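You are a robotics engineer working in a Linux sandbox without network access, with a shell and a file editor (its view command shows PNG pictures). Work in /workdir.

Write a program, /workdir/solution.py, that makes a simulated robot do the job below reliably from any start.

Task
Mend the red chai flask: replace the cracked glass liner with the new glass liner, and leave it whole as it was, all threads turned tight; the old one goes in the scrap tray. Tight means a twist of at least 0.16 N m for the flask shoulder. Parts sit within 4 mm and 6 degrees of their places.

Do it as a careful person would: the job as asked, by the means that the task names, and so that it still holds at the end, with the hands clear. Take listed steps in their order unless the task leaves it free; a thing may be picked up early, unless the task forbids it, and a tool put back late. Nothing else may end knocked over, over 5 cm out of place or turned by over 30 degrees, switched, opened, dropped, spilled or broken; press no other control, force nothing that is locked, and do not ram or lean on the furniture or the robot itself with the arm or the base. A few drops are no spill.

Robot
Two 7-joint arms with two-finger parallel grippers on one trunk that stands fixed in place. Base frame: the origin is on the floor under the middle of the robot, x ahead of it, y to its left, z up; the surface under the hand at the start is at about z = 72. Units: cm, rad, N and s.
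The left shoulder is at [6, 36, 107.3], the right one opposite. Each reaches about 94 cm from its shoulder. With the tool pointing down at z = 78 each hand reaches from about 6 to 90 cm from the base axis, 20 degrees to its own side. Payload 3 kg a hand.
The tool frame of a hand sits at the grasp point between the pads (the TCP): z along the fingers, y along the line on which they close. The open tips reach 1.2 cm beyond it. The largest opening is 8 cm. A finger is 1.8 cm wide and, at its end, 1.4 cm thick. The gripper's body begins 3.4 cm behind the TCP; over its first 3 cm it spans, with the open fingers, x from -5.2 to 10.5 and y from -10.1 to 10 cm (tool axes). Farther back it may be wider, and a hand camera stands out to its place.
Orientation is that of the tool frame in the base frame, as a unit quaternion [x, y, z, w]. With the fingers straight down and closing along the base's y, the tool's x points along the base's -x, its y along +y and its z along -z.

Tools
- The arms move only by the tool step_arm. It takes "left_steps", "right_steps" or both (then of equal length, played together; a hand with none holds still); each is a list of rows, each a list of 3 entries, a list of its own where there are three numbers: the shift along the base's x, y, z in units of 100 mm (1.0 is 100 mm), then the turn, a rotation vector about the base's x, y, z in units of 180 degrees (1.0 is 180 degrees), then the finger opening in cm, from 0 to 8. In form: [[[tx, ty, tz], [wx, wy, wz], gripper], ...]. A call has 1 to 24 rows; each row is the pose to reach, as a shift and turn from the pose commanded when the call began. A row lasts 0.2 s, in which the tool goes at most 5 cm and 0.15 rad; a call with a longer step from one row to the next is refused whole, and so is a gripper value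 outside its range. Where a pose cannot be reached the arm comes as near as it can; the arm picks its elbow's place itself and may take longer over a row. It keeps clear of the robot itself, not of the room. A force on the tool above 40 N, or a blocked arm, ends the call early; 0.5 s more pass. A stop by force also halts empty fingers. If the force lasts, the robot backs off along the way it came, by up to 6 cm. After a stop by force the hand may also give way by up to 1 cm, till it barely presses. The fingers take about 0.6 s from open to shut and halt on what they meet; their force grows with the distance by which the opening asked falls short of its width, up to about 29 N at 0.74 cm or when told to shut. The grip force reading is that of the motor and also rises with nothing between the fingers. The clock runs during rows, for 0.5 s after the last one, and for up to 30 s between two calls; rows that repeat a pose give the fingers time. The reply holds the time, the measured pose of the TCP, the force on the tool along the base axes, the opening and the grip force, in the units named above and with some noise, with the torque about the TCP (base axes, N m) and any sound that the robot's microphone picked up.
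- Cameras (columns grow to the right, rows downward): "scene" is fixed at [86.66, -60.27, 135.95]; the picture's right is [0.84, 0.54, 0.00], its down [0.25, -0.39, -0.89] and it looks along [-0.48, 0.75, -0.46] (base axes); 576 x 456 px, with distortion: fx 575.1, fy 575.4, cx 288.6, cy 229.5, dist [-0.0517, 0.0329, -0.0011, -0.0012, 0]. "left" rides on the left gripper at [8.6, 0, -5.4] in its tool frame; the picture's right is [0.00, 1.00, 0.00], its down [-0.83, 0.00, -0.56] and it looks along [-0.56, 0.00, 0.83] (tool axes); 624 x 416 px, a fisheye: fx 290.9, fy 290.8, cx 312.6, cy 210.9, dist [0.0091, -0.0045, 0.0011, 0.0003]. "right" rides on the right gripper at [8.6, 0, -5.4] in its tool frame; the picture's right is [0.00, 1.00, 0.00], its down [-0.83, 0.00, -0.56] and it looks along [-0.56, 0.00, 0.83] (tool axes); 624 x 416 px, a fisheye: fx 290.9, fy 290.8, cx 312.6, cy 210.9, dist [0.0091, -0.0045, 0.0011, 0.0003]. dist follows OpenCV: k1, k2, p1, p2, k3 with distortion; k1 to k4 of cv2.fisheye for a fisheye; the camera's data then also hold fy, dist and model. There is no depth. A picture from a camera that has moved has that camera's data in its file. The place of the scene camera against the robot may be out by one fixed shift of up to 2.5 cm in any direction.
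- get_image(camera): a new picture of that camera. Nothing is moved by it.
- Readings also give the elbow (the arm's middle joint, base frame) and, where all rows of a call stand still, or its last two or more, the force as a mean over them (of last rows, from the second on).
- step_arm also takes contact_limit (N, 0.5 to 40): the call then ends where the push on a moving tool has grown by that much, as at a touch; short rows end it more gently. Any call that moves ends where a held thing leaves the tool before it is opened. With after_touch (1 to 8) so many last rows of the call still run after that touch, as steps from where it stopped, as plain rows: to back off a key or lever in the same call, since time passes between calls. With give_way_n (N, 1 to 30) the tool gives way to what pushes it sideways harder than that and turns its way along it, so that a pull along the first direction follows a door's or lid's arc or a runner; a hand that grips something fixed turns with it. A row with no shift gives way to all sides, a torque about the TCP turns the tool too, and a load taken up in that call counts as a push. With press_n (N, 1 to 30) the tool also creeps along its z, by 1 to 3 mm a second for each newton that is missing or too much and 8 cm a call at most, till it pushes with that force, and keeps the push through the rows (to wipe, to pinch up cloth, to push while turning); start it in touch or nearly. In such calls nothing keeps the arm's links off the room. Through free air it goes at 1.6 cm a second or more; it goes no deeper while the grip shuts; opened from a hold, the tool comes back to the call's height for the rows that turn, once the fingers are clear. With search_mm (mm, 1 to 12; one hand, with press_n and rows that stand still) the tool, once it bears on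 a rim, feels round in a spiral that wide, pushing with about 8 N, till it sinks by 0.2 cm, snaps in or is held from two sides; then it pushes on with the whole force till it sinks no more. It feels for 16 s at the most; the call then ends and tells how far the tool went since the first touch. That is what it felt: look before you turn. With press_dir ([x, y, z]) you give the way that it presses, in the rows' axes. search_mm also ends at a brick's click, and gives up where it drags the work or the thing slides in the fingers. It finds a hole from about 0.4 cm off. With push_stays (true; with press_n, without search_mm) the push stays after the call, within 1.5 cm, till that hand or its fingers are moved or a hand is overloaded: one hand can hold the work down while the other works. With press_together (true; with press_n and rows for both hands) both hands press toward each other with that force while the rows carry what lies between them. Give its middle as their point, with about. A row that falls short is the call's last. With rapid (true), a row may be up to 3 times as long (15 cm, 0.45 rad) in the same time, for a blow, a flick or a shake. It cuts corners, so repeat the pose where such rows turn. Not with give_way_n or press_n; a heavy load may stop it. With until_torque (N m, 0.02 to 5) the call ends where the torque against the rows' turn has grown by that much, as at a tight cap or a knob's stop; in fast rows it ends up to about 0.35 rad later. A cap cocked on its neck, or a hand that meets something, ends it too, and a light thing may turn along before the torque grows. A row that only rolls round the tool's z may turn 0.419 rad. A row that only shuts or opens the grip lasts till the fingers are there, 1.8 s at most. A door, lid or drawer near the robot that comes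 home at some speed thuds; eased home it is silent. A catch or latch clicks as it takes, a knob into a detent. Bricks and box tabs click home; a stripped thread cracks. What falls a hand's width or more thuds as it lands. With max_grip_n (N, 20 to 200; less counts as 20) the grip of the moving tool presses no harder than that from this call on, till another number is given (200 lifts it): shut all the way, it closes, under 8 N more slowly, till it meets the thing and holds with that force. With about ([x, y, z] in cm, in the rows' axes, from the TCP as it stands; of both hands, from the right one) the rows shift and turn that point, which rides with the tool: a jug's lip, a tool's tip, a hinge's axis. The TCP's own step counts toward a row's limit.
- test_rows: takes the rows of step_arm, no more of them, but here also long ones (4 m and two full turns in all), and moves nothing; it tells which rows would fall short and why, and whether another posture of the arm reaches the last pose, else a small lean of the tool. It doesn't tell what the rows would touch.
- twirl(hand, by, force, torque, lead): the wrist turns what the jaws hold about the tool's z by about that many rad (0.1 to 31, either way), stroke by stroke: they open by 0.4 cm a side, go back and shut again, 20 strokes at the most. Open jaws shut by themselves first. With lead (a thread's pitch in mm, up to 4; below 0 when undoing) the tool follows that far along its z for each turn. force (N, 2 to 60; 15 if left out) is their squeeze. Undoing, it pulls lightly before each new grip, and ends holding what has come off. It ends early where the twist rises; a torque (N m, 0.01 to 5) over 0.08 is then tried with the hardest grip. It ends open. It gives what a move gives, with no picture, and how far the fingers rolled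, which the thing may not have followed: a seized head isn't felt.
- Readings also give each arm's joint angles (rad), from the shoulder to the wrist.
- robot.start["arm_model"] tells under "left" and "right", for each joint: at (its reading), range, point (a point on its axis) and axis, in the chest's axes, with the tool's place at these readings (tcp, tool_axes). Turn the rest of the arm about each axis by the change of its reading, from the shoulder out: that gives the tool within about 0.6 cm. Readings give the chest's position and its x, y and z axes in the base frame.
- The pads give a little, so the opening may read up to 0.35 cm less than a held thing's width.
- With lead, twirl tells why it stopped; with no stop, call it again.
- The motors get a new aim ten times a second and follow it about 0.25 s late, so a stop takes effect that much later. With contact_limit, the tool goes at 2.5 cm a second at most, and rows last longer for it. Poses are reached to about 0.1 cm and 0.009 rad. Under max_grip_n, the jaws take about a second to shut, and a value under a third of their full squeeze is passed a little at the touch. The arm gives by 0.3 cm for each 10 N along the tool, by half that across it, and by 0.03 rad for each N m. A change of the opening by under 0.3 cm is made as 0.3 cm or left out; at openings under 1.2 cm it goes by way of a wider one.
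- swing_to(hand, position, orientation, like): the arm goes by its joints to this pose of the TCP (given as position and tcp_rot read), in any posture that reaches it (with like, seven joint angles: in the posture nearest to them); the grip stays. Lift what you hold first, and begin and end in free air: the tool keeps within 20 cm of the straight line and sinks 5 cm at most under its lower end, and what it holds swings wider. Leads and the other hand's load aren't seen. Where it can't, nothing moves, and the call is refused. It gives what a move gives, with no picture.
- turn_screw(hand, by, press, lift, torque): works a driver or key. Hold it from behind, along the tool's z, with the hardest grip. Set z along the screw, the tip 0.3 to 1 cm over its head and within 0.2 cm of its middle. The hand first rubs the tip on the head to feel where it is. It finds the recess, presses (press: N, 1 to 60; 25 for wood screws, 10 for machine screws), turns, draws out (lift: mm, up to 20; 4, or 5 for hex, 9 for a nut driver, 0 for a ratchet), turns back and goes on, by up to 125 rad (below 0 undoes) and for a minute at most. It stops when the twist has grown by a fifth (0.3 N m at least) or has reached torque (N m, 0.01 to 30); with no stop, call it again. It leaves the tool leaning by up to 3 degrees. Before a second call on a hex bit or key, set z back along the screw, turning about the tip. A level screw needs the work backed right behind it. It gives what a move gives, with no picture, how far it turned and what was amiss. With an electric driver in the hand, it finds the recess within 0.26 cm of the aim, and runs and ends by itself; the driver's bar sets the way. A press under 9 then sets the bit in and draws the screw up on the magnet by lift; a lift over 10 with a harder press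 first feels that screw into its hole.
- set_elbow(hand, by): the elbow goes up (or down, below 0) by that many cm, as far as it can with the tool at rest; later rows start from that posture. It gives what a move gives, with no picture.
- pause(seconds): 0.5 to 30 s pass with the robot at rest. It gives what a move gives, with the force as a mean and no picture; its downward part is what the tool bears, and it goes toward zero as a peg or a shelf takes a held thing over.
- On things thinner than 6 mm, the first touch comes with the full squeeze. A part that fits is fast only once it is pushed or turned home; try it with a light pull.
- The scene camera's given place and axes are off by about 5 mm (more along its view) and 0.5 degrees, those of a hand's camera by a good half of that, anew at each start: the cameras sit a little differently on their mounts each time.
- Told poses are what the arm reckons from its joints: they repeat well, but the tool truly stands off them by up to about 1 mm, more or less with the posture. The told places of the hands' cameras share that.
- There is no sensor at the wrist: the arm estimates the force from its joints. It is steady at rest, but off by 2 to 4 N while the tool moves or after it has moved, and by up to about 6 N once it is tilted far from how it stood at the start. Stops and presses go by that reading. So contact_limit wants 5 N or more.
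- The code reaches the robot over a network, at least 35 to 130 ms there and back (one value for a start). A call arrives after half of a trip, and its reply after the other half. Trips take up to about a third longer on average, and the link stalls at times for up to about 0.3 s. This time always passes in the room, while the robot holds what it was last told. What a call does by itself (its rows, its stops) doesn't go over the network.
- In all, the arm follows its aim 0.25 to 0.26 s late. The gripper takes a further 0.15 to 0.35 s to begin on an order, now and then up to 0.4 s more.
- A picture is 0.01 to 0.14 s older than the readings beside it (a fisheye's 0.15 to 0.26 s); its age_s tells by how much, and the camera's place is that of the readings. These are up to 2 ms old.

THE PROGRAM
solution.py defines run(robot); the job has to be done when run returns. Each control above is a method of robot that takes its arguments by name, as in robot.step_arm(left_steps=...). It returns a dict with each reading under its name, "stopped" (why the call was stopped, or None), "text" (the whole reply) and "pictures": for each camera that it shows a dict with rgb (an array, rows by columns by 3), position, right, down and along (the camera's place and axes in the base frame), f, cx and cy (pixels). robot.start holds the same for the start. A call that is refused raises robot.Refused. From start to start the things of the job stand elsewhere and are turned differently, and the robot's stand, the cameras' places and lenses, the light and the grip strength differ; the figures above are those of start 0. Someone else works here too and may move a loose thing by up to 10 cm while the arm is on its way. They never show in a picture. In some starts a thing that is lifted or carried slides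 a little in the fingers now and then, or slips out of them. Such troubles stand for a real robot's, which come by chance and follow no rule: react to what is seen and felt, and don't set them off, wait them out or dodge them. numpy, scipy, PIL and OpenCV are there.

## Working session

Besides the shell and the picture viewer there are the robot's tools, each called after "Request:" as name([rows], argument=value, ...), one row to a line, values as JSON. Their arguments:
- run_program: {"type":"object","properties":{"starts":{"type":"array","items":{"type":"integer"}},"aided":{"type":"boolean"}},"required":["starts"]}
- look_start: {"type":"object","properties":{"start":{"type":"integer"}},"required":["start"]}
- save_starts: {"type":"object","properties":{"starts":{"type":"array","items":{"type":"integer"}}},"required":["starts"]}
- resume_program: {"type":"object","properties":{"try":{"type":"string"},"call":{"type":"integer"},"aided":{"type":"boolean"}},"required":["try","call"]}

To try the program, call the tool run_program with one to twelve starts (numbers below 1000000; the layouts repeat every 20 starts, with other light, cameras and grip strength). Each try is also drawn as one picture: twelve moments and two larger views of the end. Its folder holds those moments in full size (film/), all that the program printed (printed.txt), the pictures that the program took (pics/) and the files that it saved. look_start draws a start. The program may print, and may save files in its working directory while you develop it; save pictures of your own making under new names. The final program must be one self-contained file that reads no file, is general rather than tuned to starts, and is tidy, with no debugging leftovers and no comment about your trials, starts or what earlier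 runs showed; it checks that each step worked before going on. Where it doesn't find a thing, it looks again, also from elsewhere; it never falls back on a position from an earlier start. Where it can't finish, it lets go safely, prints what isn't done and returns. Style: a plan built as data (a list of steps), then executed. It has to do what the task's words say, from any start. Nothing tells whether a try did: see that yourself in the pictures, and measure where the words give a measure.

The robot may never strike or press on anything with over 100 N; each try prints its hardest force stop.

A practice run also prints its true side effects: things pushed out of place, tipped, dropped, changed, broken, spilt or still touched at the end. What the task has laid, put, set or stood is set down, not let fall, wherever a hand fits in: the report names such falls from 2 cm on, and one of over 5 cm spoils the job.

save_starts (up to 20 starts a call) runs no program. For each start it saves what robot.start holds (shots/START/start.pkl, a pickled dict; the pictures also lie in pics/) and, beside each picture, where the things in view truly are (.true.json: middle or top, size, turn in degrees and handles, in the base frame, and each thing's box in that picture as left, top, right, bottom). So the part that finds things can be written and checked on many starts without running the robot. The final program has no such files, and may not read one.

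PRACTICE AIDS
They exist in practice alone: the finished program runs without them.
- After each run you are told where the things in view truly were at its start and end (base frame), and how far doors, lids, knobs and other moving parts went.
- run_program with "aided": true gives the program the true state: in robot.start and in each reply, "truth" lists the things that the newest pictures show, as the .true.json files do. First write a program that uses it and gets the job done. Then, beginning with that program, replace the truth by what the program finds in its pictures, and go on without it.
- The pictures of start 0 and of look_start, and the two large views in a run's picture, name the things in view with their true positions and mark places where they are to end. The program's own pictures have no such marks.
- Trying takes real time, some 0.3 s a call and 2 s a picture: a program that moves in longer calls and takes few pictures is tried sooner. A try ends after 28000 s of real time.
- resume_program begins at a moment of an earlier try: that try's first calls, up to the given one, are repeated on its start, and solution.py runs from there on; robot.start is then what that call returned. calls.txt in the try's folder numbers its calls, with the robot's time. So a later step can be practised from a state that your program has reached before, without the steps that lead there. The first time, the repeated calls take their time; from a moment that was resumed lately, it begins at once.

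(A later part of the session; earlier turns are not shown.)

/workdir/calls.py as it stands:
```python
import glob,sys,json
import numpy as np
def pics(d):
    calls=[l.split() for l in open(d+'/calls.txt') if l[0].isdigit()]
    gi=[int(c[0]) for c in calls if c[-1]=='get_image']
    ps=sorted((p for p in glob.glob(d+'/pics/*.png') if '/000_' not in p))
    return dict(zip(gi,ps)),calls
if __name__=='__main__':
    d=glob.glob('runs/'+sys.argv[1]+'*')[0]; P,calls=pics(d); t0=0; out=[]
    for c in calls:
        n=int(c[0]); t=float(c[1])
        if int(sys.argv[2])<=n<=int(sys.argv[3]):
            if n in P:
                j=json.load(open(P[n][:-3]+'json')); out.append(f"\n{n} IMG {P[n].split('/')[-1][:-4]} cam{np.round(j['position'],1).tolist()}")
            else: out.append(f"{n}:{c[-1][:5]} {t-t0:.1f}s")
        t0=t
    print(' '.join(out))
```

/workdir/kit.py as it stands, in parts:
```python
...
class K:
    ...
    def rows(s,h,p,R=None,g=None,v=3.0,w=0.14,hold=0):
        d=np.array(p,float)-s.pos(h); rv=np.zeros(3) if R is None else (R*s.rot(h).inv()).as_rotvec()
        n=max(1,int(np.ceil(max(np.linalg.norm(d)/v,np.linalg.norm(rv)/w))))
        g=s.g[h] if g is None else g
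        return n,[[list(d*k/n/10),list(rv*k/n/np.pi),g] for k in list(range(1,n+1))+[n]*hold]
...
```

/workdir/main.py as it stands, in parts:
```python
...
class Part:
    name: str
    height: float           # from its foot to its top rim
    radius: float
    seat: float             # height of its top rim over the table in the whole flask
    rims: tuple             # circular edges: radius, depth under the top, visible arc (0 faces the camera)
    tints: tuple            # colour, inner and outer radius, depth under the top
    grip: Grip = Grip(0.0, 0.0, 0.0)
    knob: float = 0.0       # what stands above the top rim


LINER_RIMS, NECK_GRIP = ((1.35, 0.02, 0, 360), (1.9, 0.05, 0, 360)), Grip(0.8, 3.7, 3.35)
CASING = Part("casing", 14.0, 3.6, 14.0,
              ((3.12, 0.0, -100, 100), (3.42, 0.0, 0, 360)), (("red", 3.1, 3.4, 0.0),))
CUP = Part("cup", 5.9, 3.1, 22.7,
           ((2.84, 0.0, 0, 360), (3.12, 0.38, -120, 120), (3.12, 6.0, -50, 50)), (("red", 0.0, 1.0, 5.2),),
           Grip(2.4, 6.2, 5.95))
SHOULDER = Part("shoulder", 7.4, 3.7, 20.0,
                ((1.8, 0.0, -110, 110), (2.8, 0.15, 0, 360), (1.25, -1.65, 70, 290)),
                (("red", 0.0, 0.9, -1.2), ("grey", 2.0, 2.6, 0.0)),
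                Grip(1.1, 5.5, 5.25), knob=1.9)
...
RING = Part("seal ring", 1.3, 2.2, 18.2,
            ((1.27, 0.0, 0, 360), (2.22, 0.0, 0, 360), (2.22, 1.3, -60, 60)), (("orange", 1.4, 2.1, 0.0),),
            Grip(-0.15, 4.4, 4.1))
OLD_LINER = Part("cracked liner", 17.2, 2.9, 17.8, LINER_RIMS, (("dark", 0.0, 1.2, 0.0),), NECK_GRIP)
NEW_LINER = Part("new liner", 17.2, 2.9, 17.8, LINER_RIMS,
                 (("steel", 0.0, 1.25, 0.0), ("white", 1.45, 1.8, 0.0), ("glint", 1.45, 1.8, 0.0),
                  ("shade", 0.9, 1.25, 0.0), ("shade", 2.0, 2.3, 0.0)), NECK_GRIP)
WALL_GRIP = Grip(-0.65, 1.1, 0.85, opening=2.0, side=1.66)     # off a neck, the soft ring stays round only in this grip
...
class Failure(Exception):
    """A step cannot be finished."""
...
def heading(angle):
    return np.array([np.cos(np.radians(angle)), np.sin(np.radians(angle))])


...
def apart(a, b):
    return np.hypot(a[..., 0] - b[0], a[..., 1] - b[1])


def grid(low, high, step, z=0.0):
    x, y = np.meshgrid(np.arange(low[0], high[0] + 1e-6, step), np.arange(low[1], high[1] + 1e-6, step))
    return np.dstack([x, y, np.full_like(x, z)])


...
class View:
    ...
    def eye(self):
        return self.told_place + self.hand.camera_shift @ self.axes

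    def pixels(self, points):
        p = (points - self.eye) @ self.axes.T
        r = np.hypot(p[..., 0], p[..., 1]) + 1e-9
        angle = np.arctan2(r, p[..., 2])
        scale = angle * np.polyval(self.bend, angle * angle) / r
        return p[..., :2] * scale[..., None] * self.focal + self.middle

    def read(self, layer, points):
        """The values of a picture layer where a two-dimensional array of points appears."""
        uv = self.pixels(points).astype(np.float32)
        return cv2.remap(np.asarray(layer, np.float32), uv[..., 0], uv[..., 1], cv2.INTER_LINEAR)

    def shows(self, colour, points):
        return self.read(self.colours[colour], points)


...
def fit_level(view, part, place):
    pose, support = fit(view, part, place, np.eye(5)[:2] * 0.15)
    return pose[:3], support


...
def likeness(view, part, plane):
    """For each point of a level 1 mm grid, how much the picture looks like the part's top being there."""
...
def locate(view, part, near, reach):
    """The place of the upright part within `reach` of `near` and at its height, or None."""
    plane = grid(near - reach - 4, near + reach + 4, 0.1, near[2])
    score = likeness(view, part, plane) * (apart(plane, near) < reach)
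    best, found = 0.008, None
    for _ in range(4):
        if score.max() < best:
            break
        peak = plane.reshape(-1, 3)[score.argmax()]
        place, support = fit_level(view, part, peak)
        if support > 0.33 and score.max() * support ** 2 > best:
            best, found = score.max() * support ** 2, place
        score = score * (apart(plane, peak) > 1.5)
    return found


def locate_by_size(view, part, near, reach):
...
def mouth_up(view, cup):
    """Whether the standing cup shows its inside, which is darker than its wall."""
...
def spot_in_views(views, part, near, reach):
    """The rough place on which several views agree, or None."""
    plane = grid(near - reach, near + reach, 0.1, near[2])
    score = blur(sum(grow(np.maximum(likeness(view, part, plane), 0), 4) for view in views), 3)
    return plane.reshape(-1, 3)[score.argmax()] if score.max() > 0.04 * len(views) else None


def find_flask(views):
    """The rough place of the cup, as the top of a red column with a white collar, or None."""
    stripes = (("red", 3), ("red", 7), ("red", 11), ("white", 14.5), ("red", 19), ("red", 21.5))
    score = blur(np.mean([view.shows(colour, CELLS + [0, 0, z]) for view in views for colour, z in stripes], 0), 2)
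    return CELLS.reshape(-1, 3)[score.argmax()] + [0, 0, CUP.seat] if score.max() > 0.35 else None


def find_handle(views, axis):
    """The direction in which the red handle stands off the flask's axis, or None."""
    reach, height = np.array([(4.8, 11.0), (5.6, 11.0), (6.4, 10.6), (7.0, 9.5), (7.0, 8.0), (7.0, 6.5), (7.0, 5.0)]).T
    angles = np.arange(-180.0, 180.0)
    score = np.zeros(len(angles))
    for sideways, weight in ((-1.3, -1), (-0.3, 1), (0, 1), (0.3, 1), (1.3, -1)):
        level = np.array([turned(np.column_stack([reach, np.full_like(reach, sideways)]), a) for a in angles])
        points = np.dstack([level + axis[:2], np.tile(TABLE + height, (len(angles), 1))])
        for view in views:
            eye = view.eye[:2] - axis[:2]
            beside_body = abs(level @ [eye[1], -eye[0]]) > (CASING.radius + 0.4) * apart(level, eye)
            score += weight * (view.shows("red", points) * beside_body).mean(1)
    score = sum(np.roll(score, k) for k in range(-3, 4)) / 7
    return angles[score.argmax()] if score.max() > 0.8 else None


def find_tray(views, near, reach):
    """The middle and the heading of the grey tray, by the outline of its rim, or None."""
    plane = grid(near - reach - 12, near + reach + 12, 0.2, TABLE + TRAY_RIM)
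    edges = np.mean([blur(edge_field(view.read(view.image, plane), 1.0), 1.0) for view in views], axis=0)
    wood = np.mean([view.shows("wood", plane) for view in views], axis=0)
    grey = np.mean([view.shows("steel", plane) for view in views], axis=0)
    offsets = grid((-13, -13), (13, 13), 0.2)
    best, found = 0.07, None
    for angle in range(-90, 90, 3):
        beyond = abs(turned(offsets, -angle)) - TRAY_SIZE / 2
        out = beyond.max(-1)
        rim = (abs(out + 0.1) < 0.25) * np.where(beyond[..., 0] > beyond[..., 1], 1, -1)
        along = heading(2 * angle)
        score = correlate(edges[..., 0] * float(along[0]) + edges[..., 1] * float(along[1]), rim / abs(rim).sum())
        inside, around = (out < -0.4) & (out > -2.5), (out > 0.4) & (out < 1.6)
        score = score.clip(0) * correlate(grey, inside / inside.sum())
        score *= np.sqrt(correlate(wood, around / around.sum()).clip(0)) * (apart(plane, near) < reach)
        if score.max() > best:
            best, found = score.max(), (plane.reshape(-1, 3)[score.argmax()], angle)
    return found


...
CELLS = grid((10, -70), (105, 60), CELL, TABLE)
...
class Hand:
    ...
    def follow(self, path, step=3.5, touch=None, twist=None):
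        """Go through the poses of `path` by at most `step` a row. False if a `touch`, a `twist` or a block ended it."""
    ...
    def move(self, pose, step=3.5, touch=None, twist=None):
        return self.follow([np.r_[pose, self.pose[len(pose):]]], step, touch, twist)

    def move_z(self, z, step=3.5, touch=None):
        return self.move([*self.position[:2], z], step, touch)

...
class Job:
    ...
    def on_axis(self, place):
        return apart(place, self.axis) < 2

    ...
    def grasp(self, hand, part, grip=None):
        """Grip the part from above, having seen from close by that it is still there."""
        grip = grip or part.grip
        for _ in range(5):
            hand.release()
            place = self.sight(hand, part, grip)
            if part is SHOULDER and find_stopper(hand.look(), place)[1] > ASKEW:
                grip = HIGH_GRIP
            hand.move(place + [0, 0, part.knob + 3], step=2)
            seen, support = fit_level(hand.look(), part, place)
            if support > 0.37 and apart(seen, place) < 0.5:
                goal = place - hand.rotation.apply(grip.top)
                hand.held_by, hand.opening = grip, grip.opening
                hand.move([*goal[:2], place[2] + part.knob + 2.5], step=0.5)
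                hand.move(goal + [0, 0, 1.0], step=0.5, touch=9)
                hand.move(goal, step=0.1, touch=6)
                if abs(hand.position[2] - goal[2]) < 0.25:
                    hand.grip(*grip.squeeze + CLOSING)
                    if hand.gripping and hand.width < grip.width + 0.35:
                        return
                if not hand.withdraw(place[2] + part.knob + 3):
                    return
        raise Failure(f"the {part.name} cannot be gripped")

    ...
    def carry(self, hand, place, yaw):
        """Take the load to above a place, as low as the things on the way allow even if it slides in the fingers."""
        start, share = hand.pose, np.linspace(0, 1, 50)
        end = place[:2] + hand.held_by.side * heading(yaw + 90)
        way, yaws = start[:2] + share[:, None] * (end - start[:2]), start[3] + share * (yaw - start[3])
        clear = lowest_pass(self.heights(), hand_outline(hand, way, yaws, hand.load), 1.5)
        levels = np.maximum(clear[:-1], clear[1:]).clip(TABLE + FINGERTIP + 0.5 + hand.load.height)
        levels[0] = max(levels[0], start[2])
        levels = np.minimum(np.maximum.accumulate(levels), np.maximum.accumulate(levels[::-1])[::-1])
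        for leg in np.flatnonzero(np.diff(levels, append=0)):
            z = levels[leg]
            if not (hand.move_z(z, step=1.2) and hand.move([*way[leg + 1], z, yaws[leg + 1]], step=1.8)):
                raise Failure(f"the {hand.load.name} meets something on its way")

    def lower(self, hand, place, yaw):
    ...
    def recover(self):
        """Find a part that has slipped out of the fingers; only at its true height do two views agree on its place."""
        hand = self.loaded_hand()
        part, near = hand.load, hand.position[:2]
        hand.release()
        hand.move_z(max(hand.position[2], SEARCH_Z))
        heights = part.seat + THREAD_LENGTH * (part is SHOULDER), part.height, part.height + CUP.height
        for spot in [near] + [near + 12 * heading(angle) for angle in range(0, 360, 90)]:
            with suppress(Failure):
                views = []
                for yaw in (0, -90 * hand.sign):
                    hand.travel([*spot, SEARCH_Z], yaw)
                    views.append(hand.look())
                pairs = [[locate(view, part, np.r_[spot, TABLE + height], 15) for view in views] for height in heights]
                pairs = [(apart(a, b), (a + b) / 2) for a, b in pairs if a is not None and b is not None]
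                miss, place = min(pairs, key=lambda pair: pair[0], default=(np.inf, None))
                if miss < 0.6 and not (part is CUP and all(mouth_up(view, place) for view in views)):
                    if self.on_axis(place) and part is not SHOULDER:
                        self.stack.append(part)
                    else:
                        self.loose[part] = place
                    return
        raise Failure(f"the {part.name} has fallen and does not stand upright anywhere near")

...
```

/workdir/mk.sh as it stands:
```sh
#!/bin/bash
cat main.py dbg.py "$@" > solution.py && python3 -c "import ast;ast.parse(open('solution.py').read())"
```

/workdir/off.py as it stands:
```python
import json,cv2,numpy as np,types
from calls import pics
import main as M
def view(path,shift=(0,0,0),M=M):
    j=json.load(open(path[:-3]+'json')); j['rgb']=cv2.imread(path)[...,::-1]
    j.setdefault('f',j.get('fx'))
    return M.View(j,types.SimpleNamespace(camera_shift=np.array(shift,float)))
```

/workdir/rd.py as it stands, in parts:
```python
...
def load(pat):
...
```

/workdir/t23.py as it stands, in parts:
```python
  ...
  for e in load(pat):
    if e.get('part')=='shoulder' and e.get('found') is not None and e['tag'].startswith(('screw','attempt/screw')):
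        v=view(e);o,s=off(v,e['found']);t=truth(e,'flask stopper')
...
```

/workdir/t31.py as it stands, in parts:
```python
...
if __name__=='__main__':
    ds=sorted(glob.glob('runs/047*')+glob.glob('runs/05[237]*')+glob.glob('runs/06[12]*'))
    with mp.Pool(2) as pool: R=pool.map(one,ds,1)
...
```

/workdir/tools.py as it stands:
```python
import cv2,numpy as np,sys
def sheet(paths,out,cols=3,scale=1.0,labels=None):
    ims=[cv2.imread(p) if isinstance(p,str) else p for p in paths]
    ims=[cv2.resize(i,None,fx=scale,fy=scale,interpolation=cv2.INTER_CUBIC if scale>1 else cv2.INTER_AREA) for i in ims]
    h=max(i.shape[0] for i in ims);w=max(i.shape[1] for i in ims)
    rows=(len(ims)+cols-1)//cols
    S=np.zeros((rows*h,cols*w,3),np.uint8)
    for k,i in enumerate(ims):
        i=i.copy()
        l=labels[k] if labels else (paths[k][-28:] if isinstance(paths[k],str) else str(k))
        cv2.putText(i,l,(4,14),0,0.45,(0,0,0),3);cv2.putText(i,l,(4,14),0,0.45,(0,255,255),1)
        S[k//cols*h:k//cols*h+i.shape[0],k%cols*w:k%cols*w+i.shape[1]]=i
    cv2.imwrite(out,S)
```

```bash
cd /workdir; sed -i 's/if score.max() > 0.04 \* len(views) else None/if score.max() > 0.03 * len(views) else None/' main.py; cat > t32.py <<'E'
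import os,sys; os.environ['OMP_NUM_THREADS']=os.environ['OPENBLAS_NUM_THREADS']='1'
sys.path.insert(0,'tmp')
from off import *
from main import *
import main_061 as O
import pickle,glob,multiprocessing as mp
cv2.setNumThreads(1)
PARTS={p.name:p for p in (CASING,CUP,SHOULDER,RING,OLD_LINER,NEW_LINER)}
def one(d):
    out=[]; rng=np.random.default_rng(1)
    try:
        P,calls=pics(d); L=pickle.load(open(d+'/pics.pkl','rb'))
    except Exception as e: return out
    if len(L)!=len(P): return out
    for e,n in zip(L,sorted(P)):
        if 'part' not in e or e['found'] is None or 'recover' in e['tag'] or 'calibrate' in e['tag']: continue
        part=PARTS[e['part']]; v=view(P[n],e['shift']); f=np.array(e['found'])
        p=locate(v,part,np.array(e['near']),e['reach']); off=f+np.r_[17*heading(rng.uniform(0,360)),0]
        out.append((d,n,part.name,99 if p is None else apart(p,f),locate(v,part,off,13) is not None,O.locate(v,part,off,13) is not None))
    return out
if __name__=='__main__':
    P,_=pics('runs/062_start132')
    print([np.round(locate(view(P[n]),NEW_LINER,np.array([51.9,-40,89.2]),13),1).tolist() for n in sorted(P)[-10::2]])
    ds=[d for d in sorted(glob.glob('runs/0[34]*')) if os.path.exists(d+'/pics.pkl') and int(d[5:8])>=33]
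    with mp.Pool(2) as pool: R=sum(pool.map(one,ds,1),[])
    for name in PARTS:
        A=np.array([r[3:] for r in R if r[2]==name],float); print(name,len(A),'max change',A[:,0].max().round(2),'false new',A[:,1].sum(),'false old',A[:,2].sum())
E
time python t32.py
```

```text
[[52.0, -40.0, 89.2], [52.0, -40.0, 89.2], [52.0, -40.0, 89.2], [52.0, -40.1, 89.2], [52.0, -40.0, 89.2]]
casing 81 max change 0.0 false new 0.0 false old 0.0
cup 297 max change 0.0 false new 2.0 false old 1.0
shoulder 184 max change 0.0 false new 0.0 false old 0.0
seal ring 105 max change 0.0 false new 0.0 false old 0.0
cracked liner 130 max change 0.0 false new 34.0 false old 14.0
new liner 240 max change 0.0 false new 16.0 false old 1.0
real	4m48.943s
user	9m16.857s
sys	0m12.207s
```

```bash
cd /workdir; cat > t33.py <<'E'
import os; os.environ['OMP_NUM_THREADS']=os.environ['OPENBLAS_NUM_THREADS']='1'
from off import *
import glob,multiprocessing as mp
cv2.setNumThreads(1)
src=open('main.py').read()
src=src.replace("    return CELLS.reshape(-1, 3)[score.argmax()] + [0, 0, CUP.seat]","    REC.append(score.max())\n    return CELLS.reshape(-1, 3)[score.argmax()] + [0, 0, CUP.seat]")
src=src.replace("    return angles[score.argmax()]","    REC.append(score.max())\n    return angles[score.argmax()]")
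src=src.replace("angle)\n    return found\n","angle)\n    REC.append(best)\n    return found\n")
N={'REC':[],'__name__':'main'}; exec(src,N)
def one(d):
    P,calls=pics(d); k=sorted(P); N['REC'].clear()
    far=[view(P[n]) for n in k[:4]]; cup=N['find_flask'](far); axis=np.round((cup[:2]-[4.5,3])/5)*5+[4.5,3]
    close=[view(P[n]) for n in k[4:10]]
    h=N['find_handle'](close[-3:],axis); t=N['find_tray'](far+close,cup,35)
    return N['REC'][:]+[h]
if __name__=='__main__':
    ds=[d for d in sorted(glob.glob('runs/047*')+glob.glob('runs/05[237]*')+glob.glob('runs/06[12]*')) if not d.endswith('131')]
    with mp.Pool(2) as pool: A=np.array(pool.map(one,ds,1),float)
    print('flask(.35) handle(.8) tray(.07) heading'); print(np.percentile(A,[0,5,50,100],axis=0).round(2))
E
time python t33.py
```

```text
flask(.35) handle(.8) tray(.07) heading
[[  0.58   0.91   0.14 -97.  ]
 [  0.63   1.17   0.14 -93.2 ]
 [  0.7    2.03   0.2  -88.  ]
 [  0.74   2.27   0.27  97.  ]]
real	1m0.066s
user	1m56.217s
sys	0m1.059s
```

```bash
cd /workdir; cat > t34.py <<'E'
exec(open('t33.py').read().split("if __name__")[0])
if __name__=='__main__':
    ds=[d for d in sorted(glob.glob('runs/047*')+glob.glob('runs/05[237]*')+glob.glob('runs/06[12]*')) if not d.endswith('131')]
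    with mp.Pool(2) as pool: A=np.array(pool.map(one,ds,1),float)
    for d,a in zip(ds,A):
        if a[1]<1.3 or abs(a[3]+90)>5:
            P,_=pics(d); print(d,a.round(2),[P[n][-9:-4] for n in sorted(P)[4:14]])
E
python t34.py
```

```text
runs/047_start87 [ 0.58  2.04  0.16 94.  ] ['right', 'right', 'right', '_left', '_left', '_left', 'right', 'right', 'right', 'right']
runs/047_start88 [ 0.69  1.82  0.15 95.  ] ['right', 'right', 'right', '_left', '_left', '_left', 'right', 'right', 'right', 'right']
runs/047_start92 [  0.7    2.     0.21 -84.  ] ['right', 'right', 'right', '_left', '_left', '_left', 'right', 'right', 'right', 'right']
runs/052_start97 [  0.72   0.91   0.17 -91.  ] ['right', 'right', 'right', '_left', '_left', '_left', 'right', 'right', 'right', 'right']
runs/053_start106 [  0.7    1.11   0.16 -97.  ] ['right', 'right', 'right', '_left', '_left', '_left', 'right', 'right', 'right', 'right']
runs/053_start107 [  0.65   2.17   0.22 -83.  ] ['right', 'right', 'right', '_left', '_left', '_left', 'right', 'right', 'right', 'right']
runs/053_start108 [  0.7    1.27   0.22 -85.  ] ['right', 'right', 'right', '_left', '_left', '_left', 'right', 'right', 'right', 'right']
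runs/053_start99 [ 0.72  1.76  0.24 94.  ] ['right', 'right', 'right', '_left', '_left', '_left', 'right', 'right', 'right', 'right']
runs/057_start112 [ 0.67  1.81  0.2  95.  ] ['right', 'right', 'right', '_left', '_left', '_left', 'right', 'right', 'right', 'right']
runs/057_start115 [ 0.73  2.27  0.14 97.  ] ['right', 'right', 'right', '_left', '_left', '_left', 'right', 'right', '_left', '_left']
runs/057_start116 [ 0.71  1.91  0.14 97.  ] ['right', 'right', 'right', '_left', '_left', '_left', 'right', 'right', 'right', 'right']
runs/057_start118 [  0.68   1.09   0.21 -97.  ] ['right', 'right', 'right', '_left', '_left', '_left', 'right', 'right', 'right', 'right']
runs/057_start119 [ 0.66  1.83  0.17 95.  ] ['right', 'right', 'right', '_left', '_left', '_left', 'right', 'right', 'right', 'right']
runs/062_start130 [ 0.7   1.98  0.2  96.  ] ['right', 'right', 'right', '_left', '_left', '_left', 'right', 'right', 'right', 'right']
```

```bash
cd /workdir; python - <<'E'
s=open('main.py').read()
def rep(a,b):
    global s
    assert s.count(a)==1,(s.count(a),a)
    s=s.replace(a,b)
rep('''    knob: float = 0.0       # what stands above the top rim
''','''    knob: float = 0.0       # what stands above the top rim
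    support: float = 0.35   # how well the rims must lie on edges for the part to count as seen
''')
rep('''(("dark", 0.0, 1.2, 0.0),), NECK_GRIP)''','''(("dark", 0.0, 1.2, 0.0),), NECK_GRIP, support=0.46)''')
rep('''("shade", 2.0, 2.3, 0.0)), NECK_GRIP)''','''("shade", 2.0, 2.3, 0.0)), NECK_GRIP, support=0.46)''')
rep('''if support > 0.33 and score.max()''','''if support > part.support and score.max()''')
rep('''if support > 0.37 and apart(seen, place) < 0.5:''','''if support > 0.37 and apart(seen, place) < 0.5:''')
open('main.py','w').write(s)
E
awk 'length>120' main.py
cat > t35.py <<'E'
exec(open('t33.py').read().split("def one")[0])
def one(d):
    P,calls=pics(d); k=sorted(P); N['REC'].clear()
    cup=N['find_flask']([view(P[n]) for n in k[:4]]); vs=[view(P[n]) for n in k[7:10]]; rows=[];seen=[]
    for v in vs:
        p=N['locate_by_size'](v,N['CUP'],cup,12); rows.append(np.column_stack([np.eye(3)[:,:2],-v.axes.T])); seen.append(p-[0,0,94.7])
    a=np.linalg.lstsq(np.vstack(rows),np.hstack(seen),rcond=None)[0]
    for v in vs: v.hand.camera_shift=a[2:]
    h=N['find_handle'](vs,a[:2]); return N['REC'][1],h,*(cup[:2]-a[:2])
if __name__=='__main__':
    ds=[d for d in sorted(glob.glob('runs/047*')+glob.glob('runs/05[237]*')+glob.glob('runs/06[12]*')) if not d.endswith('131')]
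    with mp.Pool(2) as pool: A=np.array(pool.map(one,ds,1),float)
    print('handle score, heading, rough error'); print(np.percentile(A,[0,5,50,100],axis=0).round(2))
E
python t35.py; python t32.py
```

```text
handle score, heading, rough error
[[  1.94 -92.    -2.04  -3.09]
 [  1.96 -91.    -1.59  -2.99]
 [  2.1  -89.    -0.56  -2.39]
 [  2.21 -88.     0.45   2.13]]
[[52.0, -40.0, 89.2], [52.0, -40.0, 89.2], [52.0, -40.0, 89.2], [52.0, -40.1, 89.2], [52.0, -40.0, 89.2]]
casing 81 max change 0.0 false new 0.0 false old 0.0
cup 297 max change 0.0 false new 2.0 false old 1.0
shoulder 184 max change 0.0 false new 0.0 false old 0.0
seal ring 105 max change 0.0 false new 0.0 false old 0.0
cracked liner 130 max change 0.0 false new 2.0 false old 14.0
new liner 240 max change 0.0 false new 16.0 false old 1.0
```

```bash
cd /workdir; cat > t36.py <<'E'
exec(open('t32.py').read().split("def one")[0])
def one(d):
    out=[]; rng=np.random.default_rng(1)
    try:
        P,calls=pics(d); L=pickle.load(open(d+'/pics.pkl','rb'))
    except Exception as e: return out
    if len(L)!=len(P): return out
    for e,n in zip(L,sorted(P)):
        if 'part' not in e or e['found'] is None or 'recover' in e['tag'] or 'calibrate' in e['tag']: continue
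        part=PARTS[e['part']]; f=np.array(e['found']); off=f+np.r_[17*heading(rng.uniform(0,360)),0]
        if part is not NEW_LINER: continue
        v=view(P[n],e['shift']); p=locate(v,part,off,13)
        if p is not None:
            plane=grid(p-5,p+5,0.1,p[2]); pk=lambda part:(likeness(v,part,plane)*(apart(plane,p)<0.7)).max()
            out.append((d[5:],n,e['tag'][-22:],np.round(p[:2],1).tolist(),round(float(pk(NEW_LINER)),3),round(float(fit_level(v,part,p)[1]),2),round(float(pk(OLD_LINER)),2)))
    return out
if __name__=='__main__':
    ds=[d for d in sorted(glob.glob('runs/0[34]*')) if os.path.exists(d+'/pics.pkl') and int(d[5:8])>=33]
    with mp.Pool(2) as pool:
        for r in sum(pool.map(one,ds,1),[]): print(*r)
E
python t36.py
```

```text
033_start47 238 hold_flask/sight [65.2, 17.3] 0.034 0.6 0.51
034_start60 237 rt_new_liner/put/sight [64.7, 16.9] 0.052 0.75 0.59
034_start61 230 hold_flask/sight [44.0, 20.6] 0.02 0.71 0.62
034_start64 237 hold_flask/sight [56.2, 22.0] 0.015 0.73 0.62
034_start66 234 hold_flask/sight [40.1, 18.3] 0.022 0.72 0.62
034_start67 245 hold_flask/sight [65.3, 17.4] 0.077 0.71 0.57
034_start68 238 rt_new_liner/put/sight [50.1, 23.2] 0.021 0.78 0.62
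034_start69 297 hold_flask/sight [54.1, 20.3] 0.044 0.61 0.49
039_start71 232 tempt/hold_flask/sight [47.8, 15.9] 0.045 0.75 0.61
040_start72 255 rt_new_liner/put/sight [54.4, 23.5] 0.048 0.66 0.53
040_start74 236 tempt/hold_flask/sight [56.5, 19.1] 0.059 0.75 0.6
040_start75 188 iner/fetch/grasp/sight [50.4, 28.6] 0.037 0.62 0.52
040_start75 225 tempt/hold_flask/sight [49.7, 27.8] 0.041 0.56 0.52
040_start76 240 tempt/hold_flask/sight [47.1, 19.0] 0.042 0.74 0.6
040_start77 253 rt_new_liner/put/sight [49.9, 31.1] 0.044 0.58 0.49
040_start78 236 tempt/hold_flask/sight [55.7, 18.1] 0.068 0.52 0.44
```

```bash
cd /workdir; python - <<'E'
s=open('main.py').read()
def rep(a,b):
    global s
    assert s.count(a)==1,(s.count(a),a)
    s=s.replace(a,b)
rep('''                if miss < 0.6 and not (part is CUP and all(mouth_up(view, place) for view in views)):
                    if self.on_axis(place) and part is not SHOULDER:
                        self.stack.append(part)
                    else:
                        self.loose[part] = place
                    return
''','''                if miss > 0.6 or any(np.linalg.norm(place - other) < 1.2 for other in self.loose.values()):
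                    continue
                if part is CUP and all(mouth_up(view, place) for view in views):
                    continue
                if self.on_axis(place) and part is not SHOULDER:
                    self.stack.append(part)
                else:
                    self.loose[part] = place
                return
''')
open('main.py','w').write(s)
E
grep twirl runs/062_start127/calls.txt | tr '\n' ';'; python calls.py 062_start127 318 352 | cut -c1-150; grep twirl runs/062_start128/calls.txt | tr '\n' ';'; python calls.py 062_start128 378 412 | cut -c1-190
```

```text
92 230.8 s twirl;471 839.3 s twirl;472 852.0 s twirl;318:step_ 0.9s 319:step_ 1.8s 
320 IMG 360_left cam[50.8, 2.8, 104.7] 321:step_ 1.7s 322:step_ 5.4s 323:step_ 1.1s 324:step_ 3.1s 325:step_ 1.6s 
326 IMG 367_left cam[50.8, 2.7, 98.6] 327:step_ 1.8s 328:step_ 0.9s 329:step_ 3.2s 330:step_ 1.6s 
331 IMG 372_left cam[51.0, 2.8, 98.7] 332:step_ 1.7s 333:step_ 1.0s 334:step_ 2.9s 335:step_ 1.5s 
336 IMG 377_left cam[50.9, 2.4, 98.9] 337:step_ 1.7s 338:step_ 1.2s 339:step_ 3.5s 340:step_ 1.6s 
341 IMG 382_left cam[51.1, 2.9, 98.5] 342:step_ 1.9s 343:step_ 0.9s 344:step_ 2.8s 345:step_ 1.6s 
346 IMG 387_left cam[50.4, 2.9, 98.5] 347:step_ 1.7s 348:step_ 1.2s 349:step_ 2.9s 350:step_ 1.6s 
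351 IMG 393_left cam[50.8, 2.6, 98.9] 352:step_ 1.7s
117 273.3 s twirl;382 736.4 s twirl;383 748.9 s twirl;378:step_ 1.3s 379:step_ 2.9s 380:step_ 2.8s 381:step_ 2.5s 382:twirl 48.9s 383:twirl 12.5s 384:step_ 1.4s 385:step_ 1.4s 386:step_ 4.4s 
387 IMG 432_left cam[45.9, 7.2, 105.7] 
388 IMG 433_left cam[45.9, 7.2, 105.8] 389:step_ 1.1s 
390 IMG 435_left cam[46.2, 7.1, 105.8] 
391 IMG 436_left cam[46.2, 7.1, 105.8] 392:step_ 3.3s 393:step_ 1.8s 
394 IMG 439_left cam[69.3, 31.2, 91.6] 395:step_ 1.5s 
396 IMG 441_left cam[69.5, 31.3, 86.5] 397:step_ 1.4s 398:step_ 2.3s 399:step_ 2.8s 400:step_ 2.5s 
401 IMG 446_left cam[69.5, 31.3, 81.1] 402:step_ 2.7s 403:step_ 1.2s 404:step_ 1.2s 405:step_ 1.3s 406:step_ 1.8s 407:step_ 1.2s 408:step_ 1.6s 409:step_ 1.4s 410:step_ 1.2s 411:step_ 1.4s 4
```

```bash
cd /workdir; python calls.py 062_start127 292 320 | cut -c1-170; python calls.py 062_start128 401 418 | cut -c1-260;  python - <<'E'
from tools import sheet
from calls import pics
import cv2
P,_=pics('runs/062_start127'); k=[n for n in sorted(P) if n<=326][-4:]
ims=[cv2.imread(P[n])[130:416,150:470] for n in k]; lab=[f'127 {n}' for n in k]
P,_=pics('runs/062_start128'); k=[n for n in sorted(P) if n>401][:2]
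ims+=[cv2.imread(P[n])[40:326,150:470] for n in k]; lab+=[f'128 {n}' for n in k]
sheet(ims,'tmp/a.png',cols=3,scale=1.15,labels=lab)
E
```

```text
292:step_ 1.3s 293:step_ 2.4s 294:step_ 1.5s 
295 IMG 334_left cam[38.6, 28.7, 93.2] 
296 IMG 335_left cam[38.6, 28.8, 93.2] 297:step_ 1.3s 
298 IMG 337_left cam[38.5, 28.7, 89.7] 299:step_ 1.1s 300:step_ 2.8s 301:step_ 2.7s 302:step_ 2.0s 
303 IMG 342_left cam[38.5, 28.7, 83.7] 304:step_ 2.1s 305:step_ 1.2s 306:step_ 1.7s 307:step_ 1.8s 308:step_ 1.0s 309:step_ 0.9s 310:step_ 1.0s 311:step_ 1.4s 312:step_ 0
320 IMG 360_left cam[50.8, 2.8, 104.7]

401 IMG 446_left cam[69.5, 31.3, 81.1] 402:step_ 2.7s 403:step_ 1.2s 404:step_ 1.2s 405:step_ 1.3s 406:step_ 1.8s 407:step_ 1.2s 408:step_ 1.6s 409:step_ 1.4s 410:step_ 1.2s 411:step_ 1.4s 412:step_ 2.2s 
413 IMG 459_left cam[56.4, 17.2, 107.4] 414:step_ 3.4s 
415 IMG 461_left cam[65.1, 25.8, 107.5] 416:step_ 4.8s 
417 IMG 463_left cam[68.5, 17.1, 107.4] 418:step_ 3.4s
```

View /workdir/tmp/a.png

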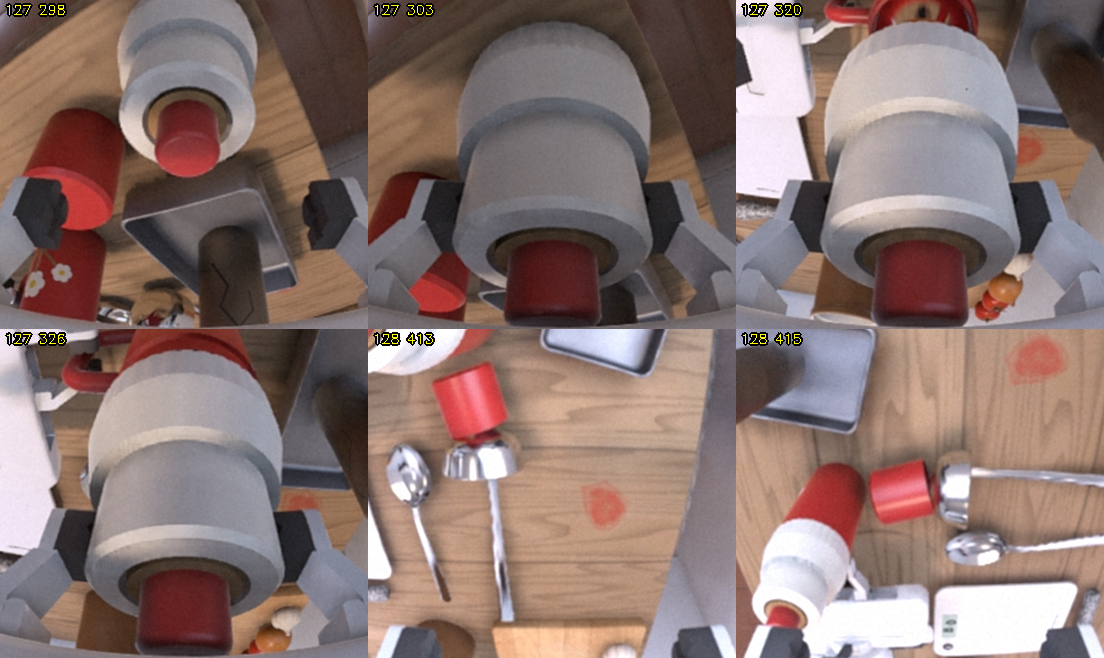

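```bash
cd /workdir; python - <<'E'
s=open('main.py').read()
def rep(a,b):
    global s
    assert s.count(a)==1,(s.count(a),a)
    s=s.replace(a,b)
rep('''        for leg in np.flatnonzero(np.diff(levels, append=0)):
            z = levels[leg]
            if not (hand.move_z(z, step=1.2) and hand.move([*way[leg + 1], z, yaws[leg + 1]], step=1.8)):
                raise Failure(f"the {hand.load.name} meets something on its way")
''','''        path = [[*way[point], z, yaws[point], start[4]] for leg, z in enumerate(levels) for point in (leg, leg + 1)]
        if not hand.follow(path, step=1.5):
            raise Failure(f"the {hand.load.name} meets something on its way")
''')
open('main.py','w').write(s)
E
awk 'length>120' main.py; cp main.py tmp/main_063.py; ./mk.sh
```

```text
(no output)
```

Request:
run_program(starts=[131,132], aided=true)

```text
start 131: the program ran to its end; ended at 728 s after 334 calls; force stops 0; side effects: none; picture: runs/063_start131/film.png
truly, at the start (base frame, cm): new glass liner middle [41.1, -21.7, 80.6], turned 116.0 degrees; flask shoulder middle [49.5, 3.0, 88.3], turned -90.0 degrees; red flask cup middle [49.5, 3.0, 91.8], turned -90.0 degrees; scrap top [47.5, 16.0, 72.4], turned -90.0 degrees; kitchen scale tare button middle [63.9, -26.0, 73.9], slid to -0.0 (shut 0.0, open 0.2); flask casing middle [49.5, 1.0, 79.0], turned -90.0 degrees; kitchen scale middle [72.5, -20.5, 72.9], turned -90.0 degrees; ladle middle [76.0, 5.0, 76.4], turned 180.0 degrees; scrap tray middle [47.5, 16.0, 73.7], turned -90.0 degrees
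truly, at the end (base frame, cm): flask shoulder middle [49.5, 2.9, 88.3], turned -80.0 degrees; red flask cup middle [49.5, 2.9, 91.8], turned -91.0 degrees; cracked glass liner middle [47.4, 15.7, 81.0], turned -90.0 degrees; scrap top [47.5, 16.0, 72.4], turned -90.0 degrees; scrap tray middle [47.5, 16.0, 73.7], turned -90.0 degrees; kitchen scale tare button middle [63.9, -26.0, 73.9], slid to -0.0 (shut 0.0, open 0.2); groundnut bowl middle [67.5, -40.0, 75.4], turned 180.0 degrees; milk jug middle [66.5, -56.5, 77.0], turned -80.0 degrees
truly, parts that move: kitchen scale tare button slides from 0 (shut) to 2 (open) mm: -0 at the start, -0 to -0 on the way, -0 at the end
The flask is mended.

start 132: the program ran to its end; ended at 753 s after 354 calls; force stops 0; side effects: none; picture: runs/063_start132/film.png
truly, at the start (base frame, cm): new glass liner middle [43.4, -11.1, 80.6], turned -52.0 degrees; flask shoulder middle [54.5, 8.0, 88.3], turned -90.0 degrees; red flask cup middle [54.5, 8.0, 91.8], turned -90.0 degrees; scrap top [54.1, 23.5, 72.4], turned -81.0 degrees; kitchen scale tare button middle [68.9, -21.0, 73.9], slid to -0.0 (shut 0.0, open 0.2); flask casing middle [54.5, 6.0, 79.0], turned -90.0 degrees; groundnut bowl middle [72.5, -35.0, 75.4], turned 180.0 degrees; kitchen scale middle [77.5, -15.5, 72.9], turned -90.0 degrees; scrap tray middle [54.1, 23.5, 73.7], turned -81.0 degrees
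truly, at the end (base frame, cm): flask shoulder middle [54.8, 7.9, 88.3], turned -75.0 degrees; red flask cup middle [54.8, 7.9, 91.8], turned -85.0 degrees; cracked glass liner middle [54.6, 23.2, 81.0], turned -89.0 degrees; scrap top [54.1, 23.5, 72.4], turned -81.0 degrees; scrap tray middle [54.1, 23.5, 73.7], turned -81.0 degrees; flask casing middle [54.8, 5.9, 79.0], turned -89.0 degrees; groundnut bowl middle [72.5, -35.0, 75.4], turned 180.0 degrees; milk jug middle [71.5, -51.5, 77.0], turned -80.0 degrees; kitchen scale tare button middle [68.9, -21.0, 73.9], slid to -0.0 (shut 0.0, open 0.2)
truly, parts that move: kitchen scale tare button slides from 0 (shut) to 2 (open) mm: -0 at the start, -0 to -0 on the way, -0 at the end; left table drawer slides from 0 (shut) to 320 (open) mm: 0 at the start, 0 to 0 on the way, 0 at the end
The flask is mended.
```

```bash
cd /workdir; grep -h "carry\|  T " runs/063_start131/log.txt | sed -e 's/attempt\///' | tr -s ' ' | cut -c1-135 | head -50
```

```text
 36 84.6 clear_handle/put/carry r [47.86 -41.07 102.83] w 3.64 17.1 F [-1 1 -2] 
 37 87.4 clear_handle/put/carry r [48.94 -44.56 90.89] w 3.64 16.9 F [-2 -0 -2] 
 38 87.4 T new glass liner [41.1, -21.7, 80.6] -> [48.9, -44.6, 83.1] yaw 115.0 tilt 0
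 45 99.7 T new glass liner [48.9, -44.6, 83.1] -> [49.1, -44.5, 80.6] yaw 115.0 tilt 0
 68 150.0 take_off_cup/put/carry l [63.07 13.01 91.39] w 6.19 20.0 F [-1 -2 -3] 
 69 153.2 take_off_cup/put/carry l [68.45 17.04 79.56] w 6.19 20.0 F [-0 -0 -2] 
 70 153.2 T red flask cup [49.5, 3.0, 91.8] -> [68.4, 16.8, 79.0] yaw 179.0 tilt 0
 77 166.6 T red flask cup [68.4, 16.8, 79.0] -> [68.5, 16.8, 74.9] yaw 179.0 tilt 0
 92 248.0 T flask stopper [49.5, 3.0, 92.3] -> [49.5, 3.0, 93.0] yaw -155.0 tilt 0
 92 248.0 T flask shoulder [49.5, 3.0, 88.3] -> [49.5, 3.0, 89.0] yaw -155.0 tilt 0
105 272.3 T flask stopper [49.5, 3.0, 93.0] -> [49.2, 3.0, 94.3] yaw -34.0 tilt 0
105 272.3 T flask shoulder [49.5, 3.0, 89.0] -> [49.2, 3.0, 90.3] yaw -35.0 tilt 0
106 278.6 take_off_shoulder/put/carry l [67.48 13.37 92.03] w 5.4 19.9 F [-2 1 -2] 
107 282.5 take_off_shoulder/put/carry l [79.07 19.98 81.17] w 5.4 19.8 F [-1 1 -2] 
108 282.5 T flask stopper [49.2, 3.0, 94.3] -> [79.0, 20.1, 82.4] yaw -94.0 tilt 0
108 282.5 T flask shoulder [49.2, 3.0, 90.3] -> [79.0, 20.0, 78.5] yaw -95.0 tilt 0
115 295.5 T flask stopper [79.0, 20.1, 82.4] -> [78.9, 20.0, 79.6] yaw -94.0 tilt 0
115 295.5 T flask shoulder [79.0, 20.0, 78.5] -> [78.9, 20.0, 75.7] yaw -95.0 tilt 0
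130 319.6 take_off_ring/put/carry l [66.03 14.98 81.62] w 4.46 19.2 F [0 -3 1] 
131 320.7 take_off_ring/put/carry l [68.38 16.87 80.81] w 4.46 18.9 F [0 -1 -1] 
132 320.7 T seal ring [49.4, 3.1, 89.5] -> [68.3, 16.6, 80.0] yaw 166.0 tilt 0
140 332.6 T seal ring [68.3, 16.6, 80.0] -> [68.3, 16.5, 78.6] yaw 166.0 tilt 0
155 356.8 scrap_old_liner/carry l [47.88 11.12 94.69] w 3.71 19.7 F [2 2 -3] 
156 358.1 scrap_old_liner/carry l [47.04 15.80 94.46] w 3.71 19.3 F [2 -2 -2] 
157 358.1 T cracked glass liner [49.4, 3.1, 81.2] -> [47.1, 15.8, 86.6] yaw -89.0 tilt 0
158 359.8 scrap_old_liner/put/carry l [47.58 15.77 94.40] w 3.71 19.4 F [-0 1 -2] 
159 359.8 T cracked glass liner [47.1, 15.8, 86.6] -> [47.7, 15.7, 86.5] yaw -89.0 tilt 1
166 372.6 T cracked glass liner [47.7, 15.7, 86.5] -> [47.4, 15.7, 81.0] yaw -90.0 tilt 0
192 415.4 insert_new_liner/carry r [49.47 -11.68 90.85] w 3.64 19.7 F [0 0 -2] 
193 418.1 insert_new_liner/carry r [49.46 -7.97 102.85] w 3.64 19.8 F [0 -1 -3] 
195 419.5 T new glass liner [49.1, -44.5, 80.6] -> [49.3, -8.0, 97.1] yaw 115.0 tilt 0
196 422.1 insert_new_liner/put/carry r [49.40 3.01 104.84] w 3.64 19.9 F [1 -0 -2] 
197 422.1 T new glass liner [49.3, -8.0, 97.1] -> [49.3, 3.0, 97.0] yaw 115.0 tilt 0
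206 446.6 T new glass liner [49.3, 3.0, 97.0] -> [49.3, 2.9, 81.2] yaw 114.0 tilt 0
229 492.0 put_on_ring/put/carry l [51.10 5.73 92.81] w 1.12 11.4 F [2 0 -0] 
230 493.0 put_on_ring/put/carry l [49.28 4.61 92.76] w 1.12 11.7 F [0 0 0] 
231 493.0 T seal ring [68.3, 16.5, 78.6] -> [49.3, 2.9, 91.4] yaw -91.0 tilt 0
240 506.4 T seal ring [49.3, 2.9, 91.4] -> [49.3, 2.8, 89.6] yaw -92.0 tilt 0
256 530.1 screw_on_shoulder/put/carry l [61.42 10.01 93.09] w 5.4 19.3 F [-0 3 -1] 
257 533.5 screw_on_shoulder/put/carry l [49.27 3.01 99.31] w 5.4 19.5 F [0 4 -3] 
258 533.5 T flask stopper [78.9, 20.0, 79.6] -> [49.3, 3.1, 100.7] yaw -79.0 tilt 0
258 533.5 T flask shoulder [78.9, 20.0, 75.7] -> [49.4, 3.0, 96.7] yaw -79.0 tilt 0
264 546.3 T flask stopper [49.3, 3.1, 100.7] -> [49.4, 3.1, 94.5] yaw -79.0 tilt 0
264 546.3 T flask shoulder [49.4, 3.0, 96.7] -> [49.4, 3.1, 90.5] yaw -79.0 tilt 0
271 558.7 T flask stopper [49.4, 3.1, 94.5] -> [49.3, 3.0, 93.1] yaw -79.0 tilt 0
271 558.7 T flask shoulder [49.4, 3.1, 90.5] -> [49.4, 3.0, 89.1] yaw -79.0 tilt 0
288 640.7 T flask stopper [49.3, 3.0, 93.1] -> [49.4, 2.9, 92.3] yaw -79.0 tilt 0
288 640.7 T flask shoulder [49.4, 3.0, 89.1] -> [49.5, 2.9, 88.3] yaw -80.0 tilt 0
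302 662.7 push_on_cup/put/carry l [57.42 8.80 96.09] w 6.19 19.5 F [0 2 -2] 
303 665.5 push_on_cup/put/carry l [49.35 2.85 101.49] w 6.19 19.9 F [1 2 -2] 
```

```bash
cd /workdir; python - <<'E'
import glob,re,pickle,numpy as np,cv2
from main import *
hi=[]
for f in sorted(glob.glob('runs/03[49]*/log.txt')+glob.glob('runs/04[04]*/log.txt')+glob.glob('runs/063*/log.txt')):
    z=[float(re.search(r'\[(\S+) (\S+) (\S+)\]',l).group(3)) for l in open(f) if 'clear_handle/put/carry' in l and ' r ' in l]
    if z: hi.append(f"{f.split('start')[1][:-8]}:{max(z):.0f}")
print(' '.join(hi))
ims=[]
for d in ('063_start131','063_start132'):
    st=pickle.load(open(f'runs/{d}/states.pkl','rb')); a=st[1]; b=st[2]
    im=np.zeros(CELLS.shape[:2]+(3,),np.uint8); im[a['d']['table']]=(150,150,150); im[a['d']['clutter']]=(0,0,255)
    for p,c in ((a['loose']['new liner'],(0,255,0)),(b['loose']['new liner'],(255,255,0)),(a['d']['axis'],(255,0,0))): im[apart(CELLS,p)<2.9]=c
    ims.append(cv2.resize(im.transpose(1,0,2)[::-1,::-1],None,fx=2,fy=2,interpolation=0))
cv2.imwrite('tmp/a.png',np.hstack(ims))
E
```

```text
59:91 60:91 61:91 62:91 63:91 64:103 65:91 66:91 67:103 68:91 69:91 70:91 71:91 72:91 73:91 74:91 76:103 77:91 78:91 79:91 80:91 81:91 82:91 83:91 131:103 132:91
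```

View /workdir/tmp/a.png

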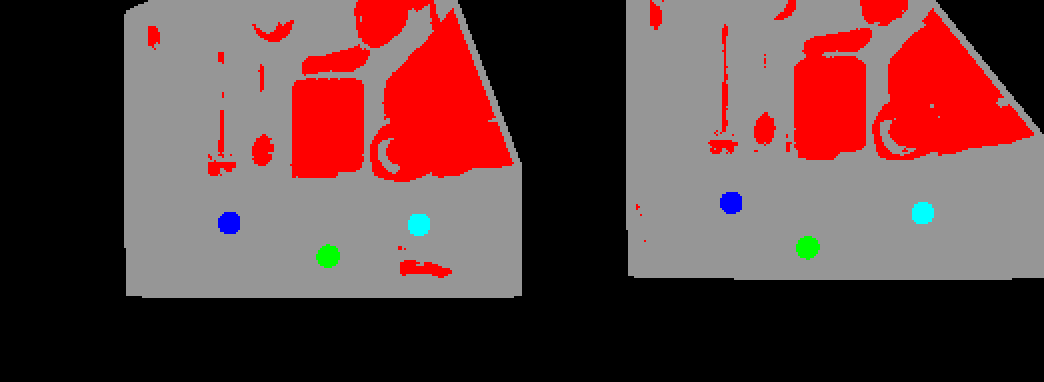

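```bash
cd /workdir; python - <<'E'
from off import *
from main import *
from tools import sheet
import pickle
d='runs/063_start131'; P,_=pics(d); k=sorted(P)[:10]
st=pickle.load(open(d+'/states.pkl','rb'))[1]
vs=[view(P[n],st['hands']['left' if 'left' in P[n] else 'right'][0]) for n in k]
patch=st['d']['clutter']&(CELLS[...,0]<45)&(CELLS[...,1]<-30); pts=CELLS[patch][None]
for h in (0,6): print(h,[round(float(v.shows('brown',pts+[0,0,h]).mean()),2) for v in vs])
ims=[]
for n,v in list(zip(k,vs))[1:4]:
    im=cv2.imread(P[n])
    for u in v.pixels(pts[0,::6]+[0,0,6]).astype(int): cv2.circle(im,tuple(map(int,u)),1,(0,255,0),-1)
    ims.append(im)
sheet(ims,'tmp/a.png',cols=3,scale=0.6)
E
```

```text
0 [0.97, 0.04, 1.0, 0.0, 0.01, 0.0, 0.0, 0.0, 0.01, 0.0]
6 [0.71, 0.48, 1.0, 0.0, 0.74, 0.0, 0.0, 0.0, 0.77, 0.0]
```

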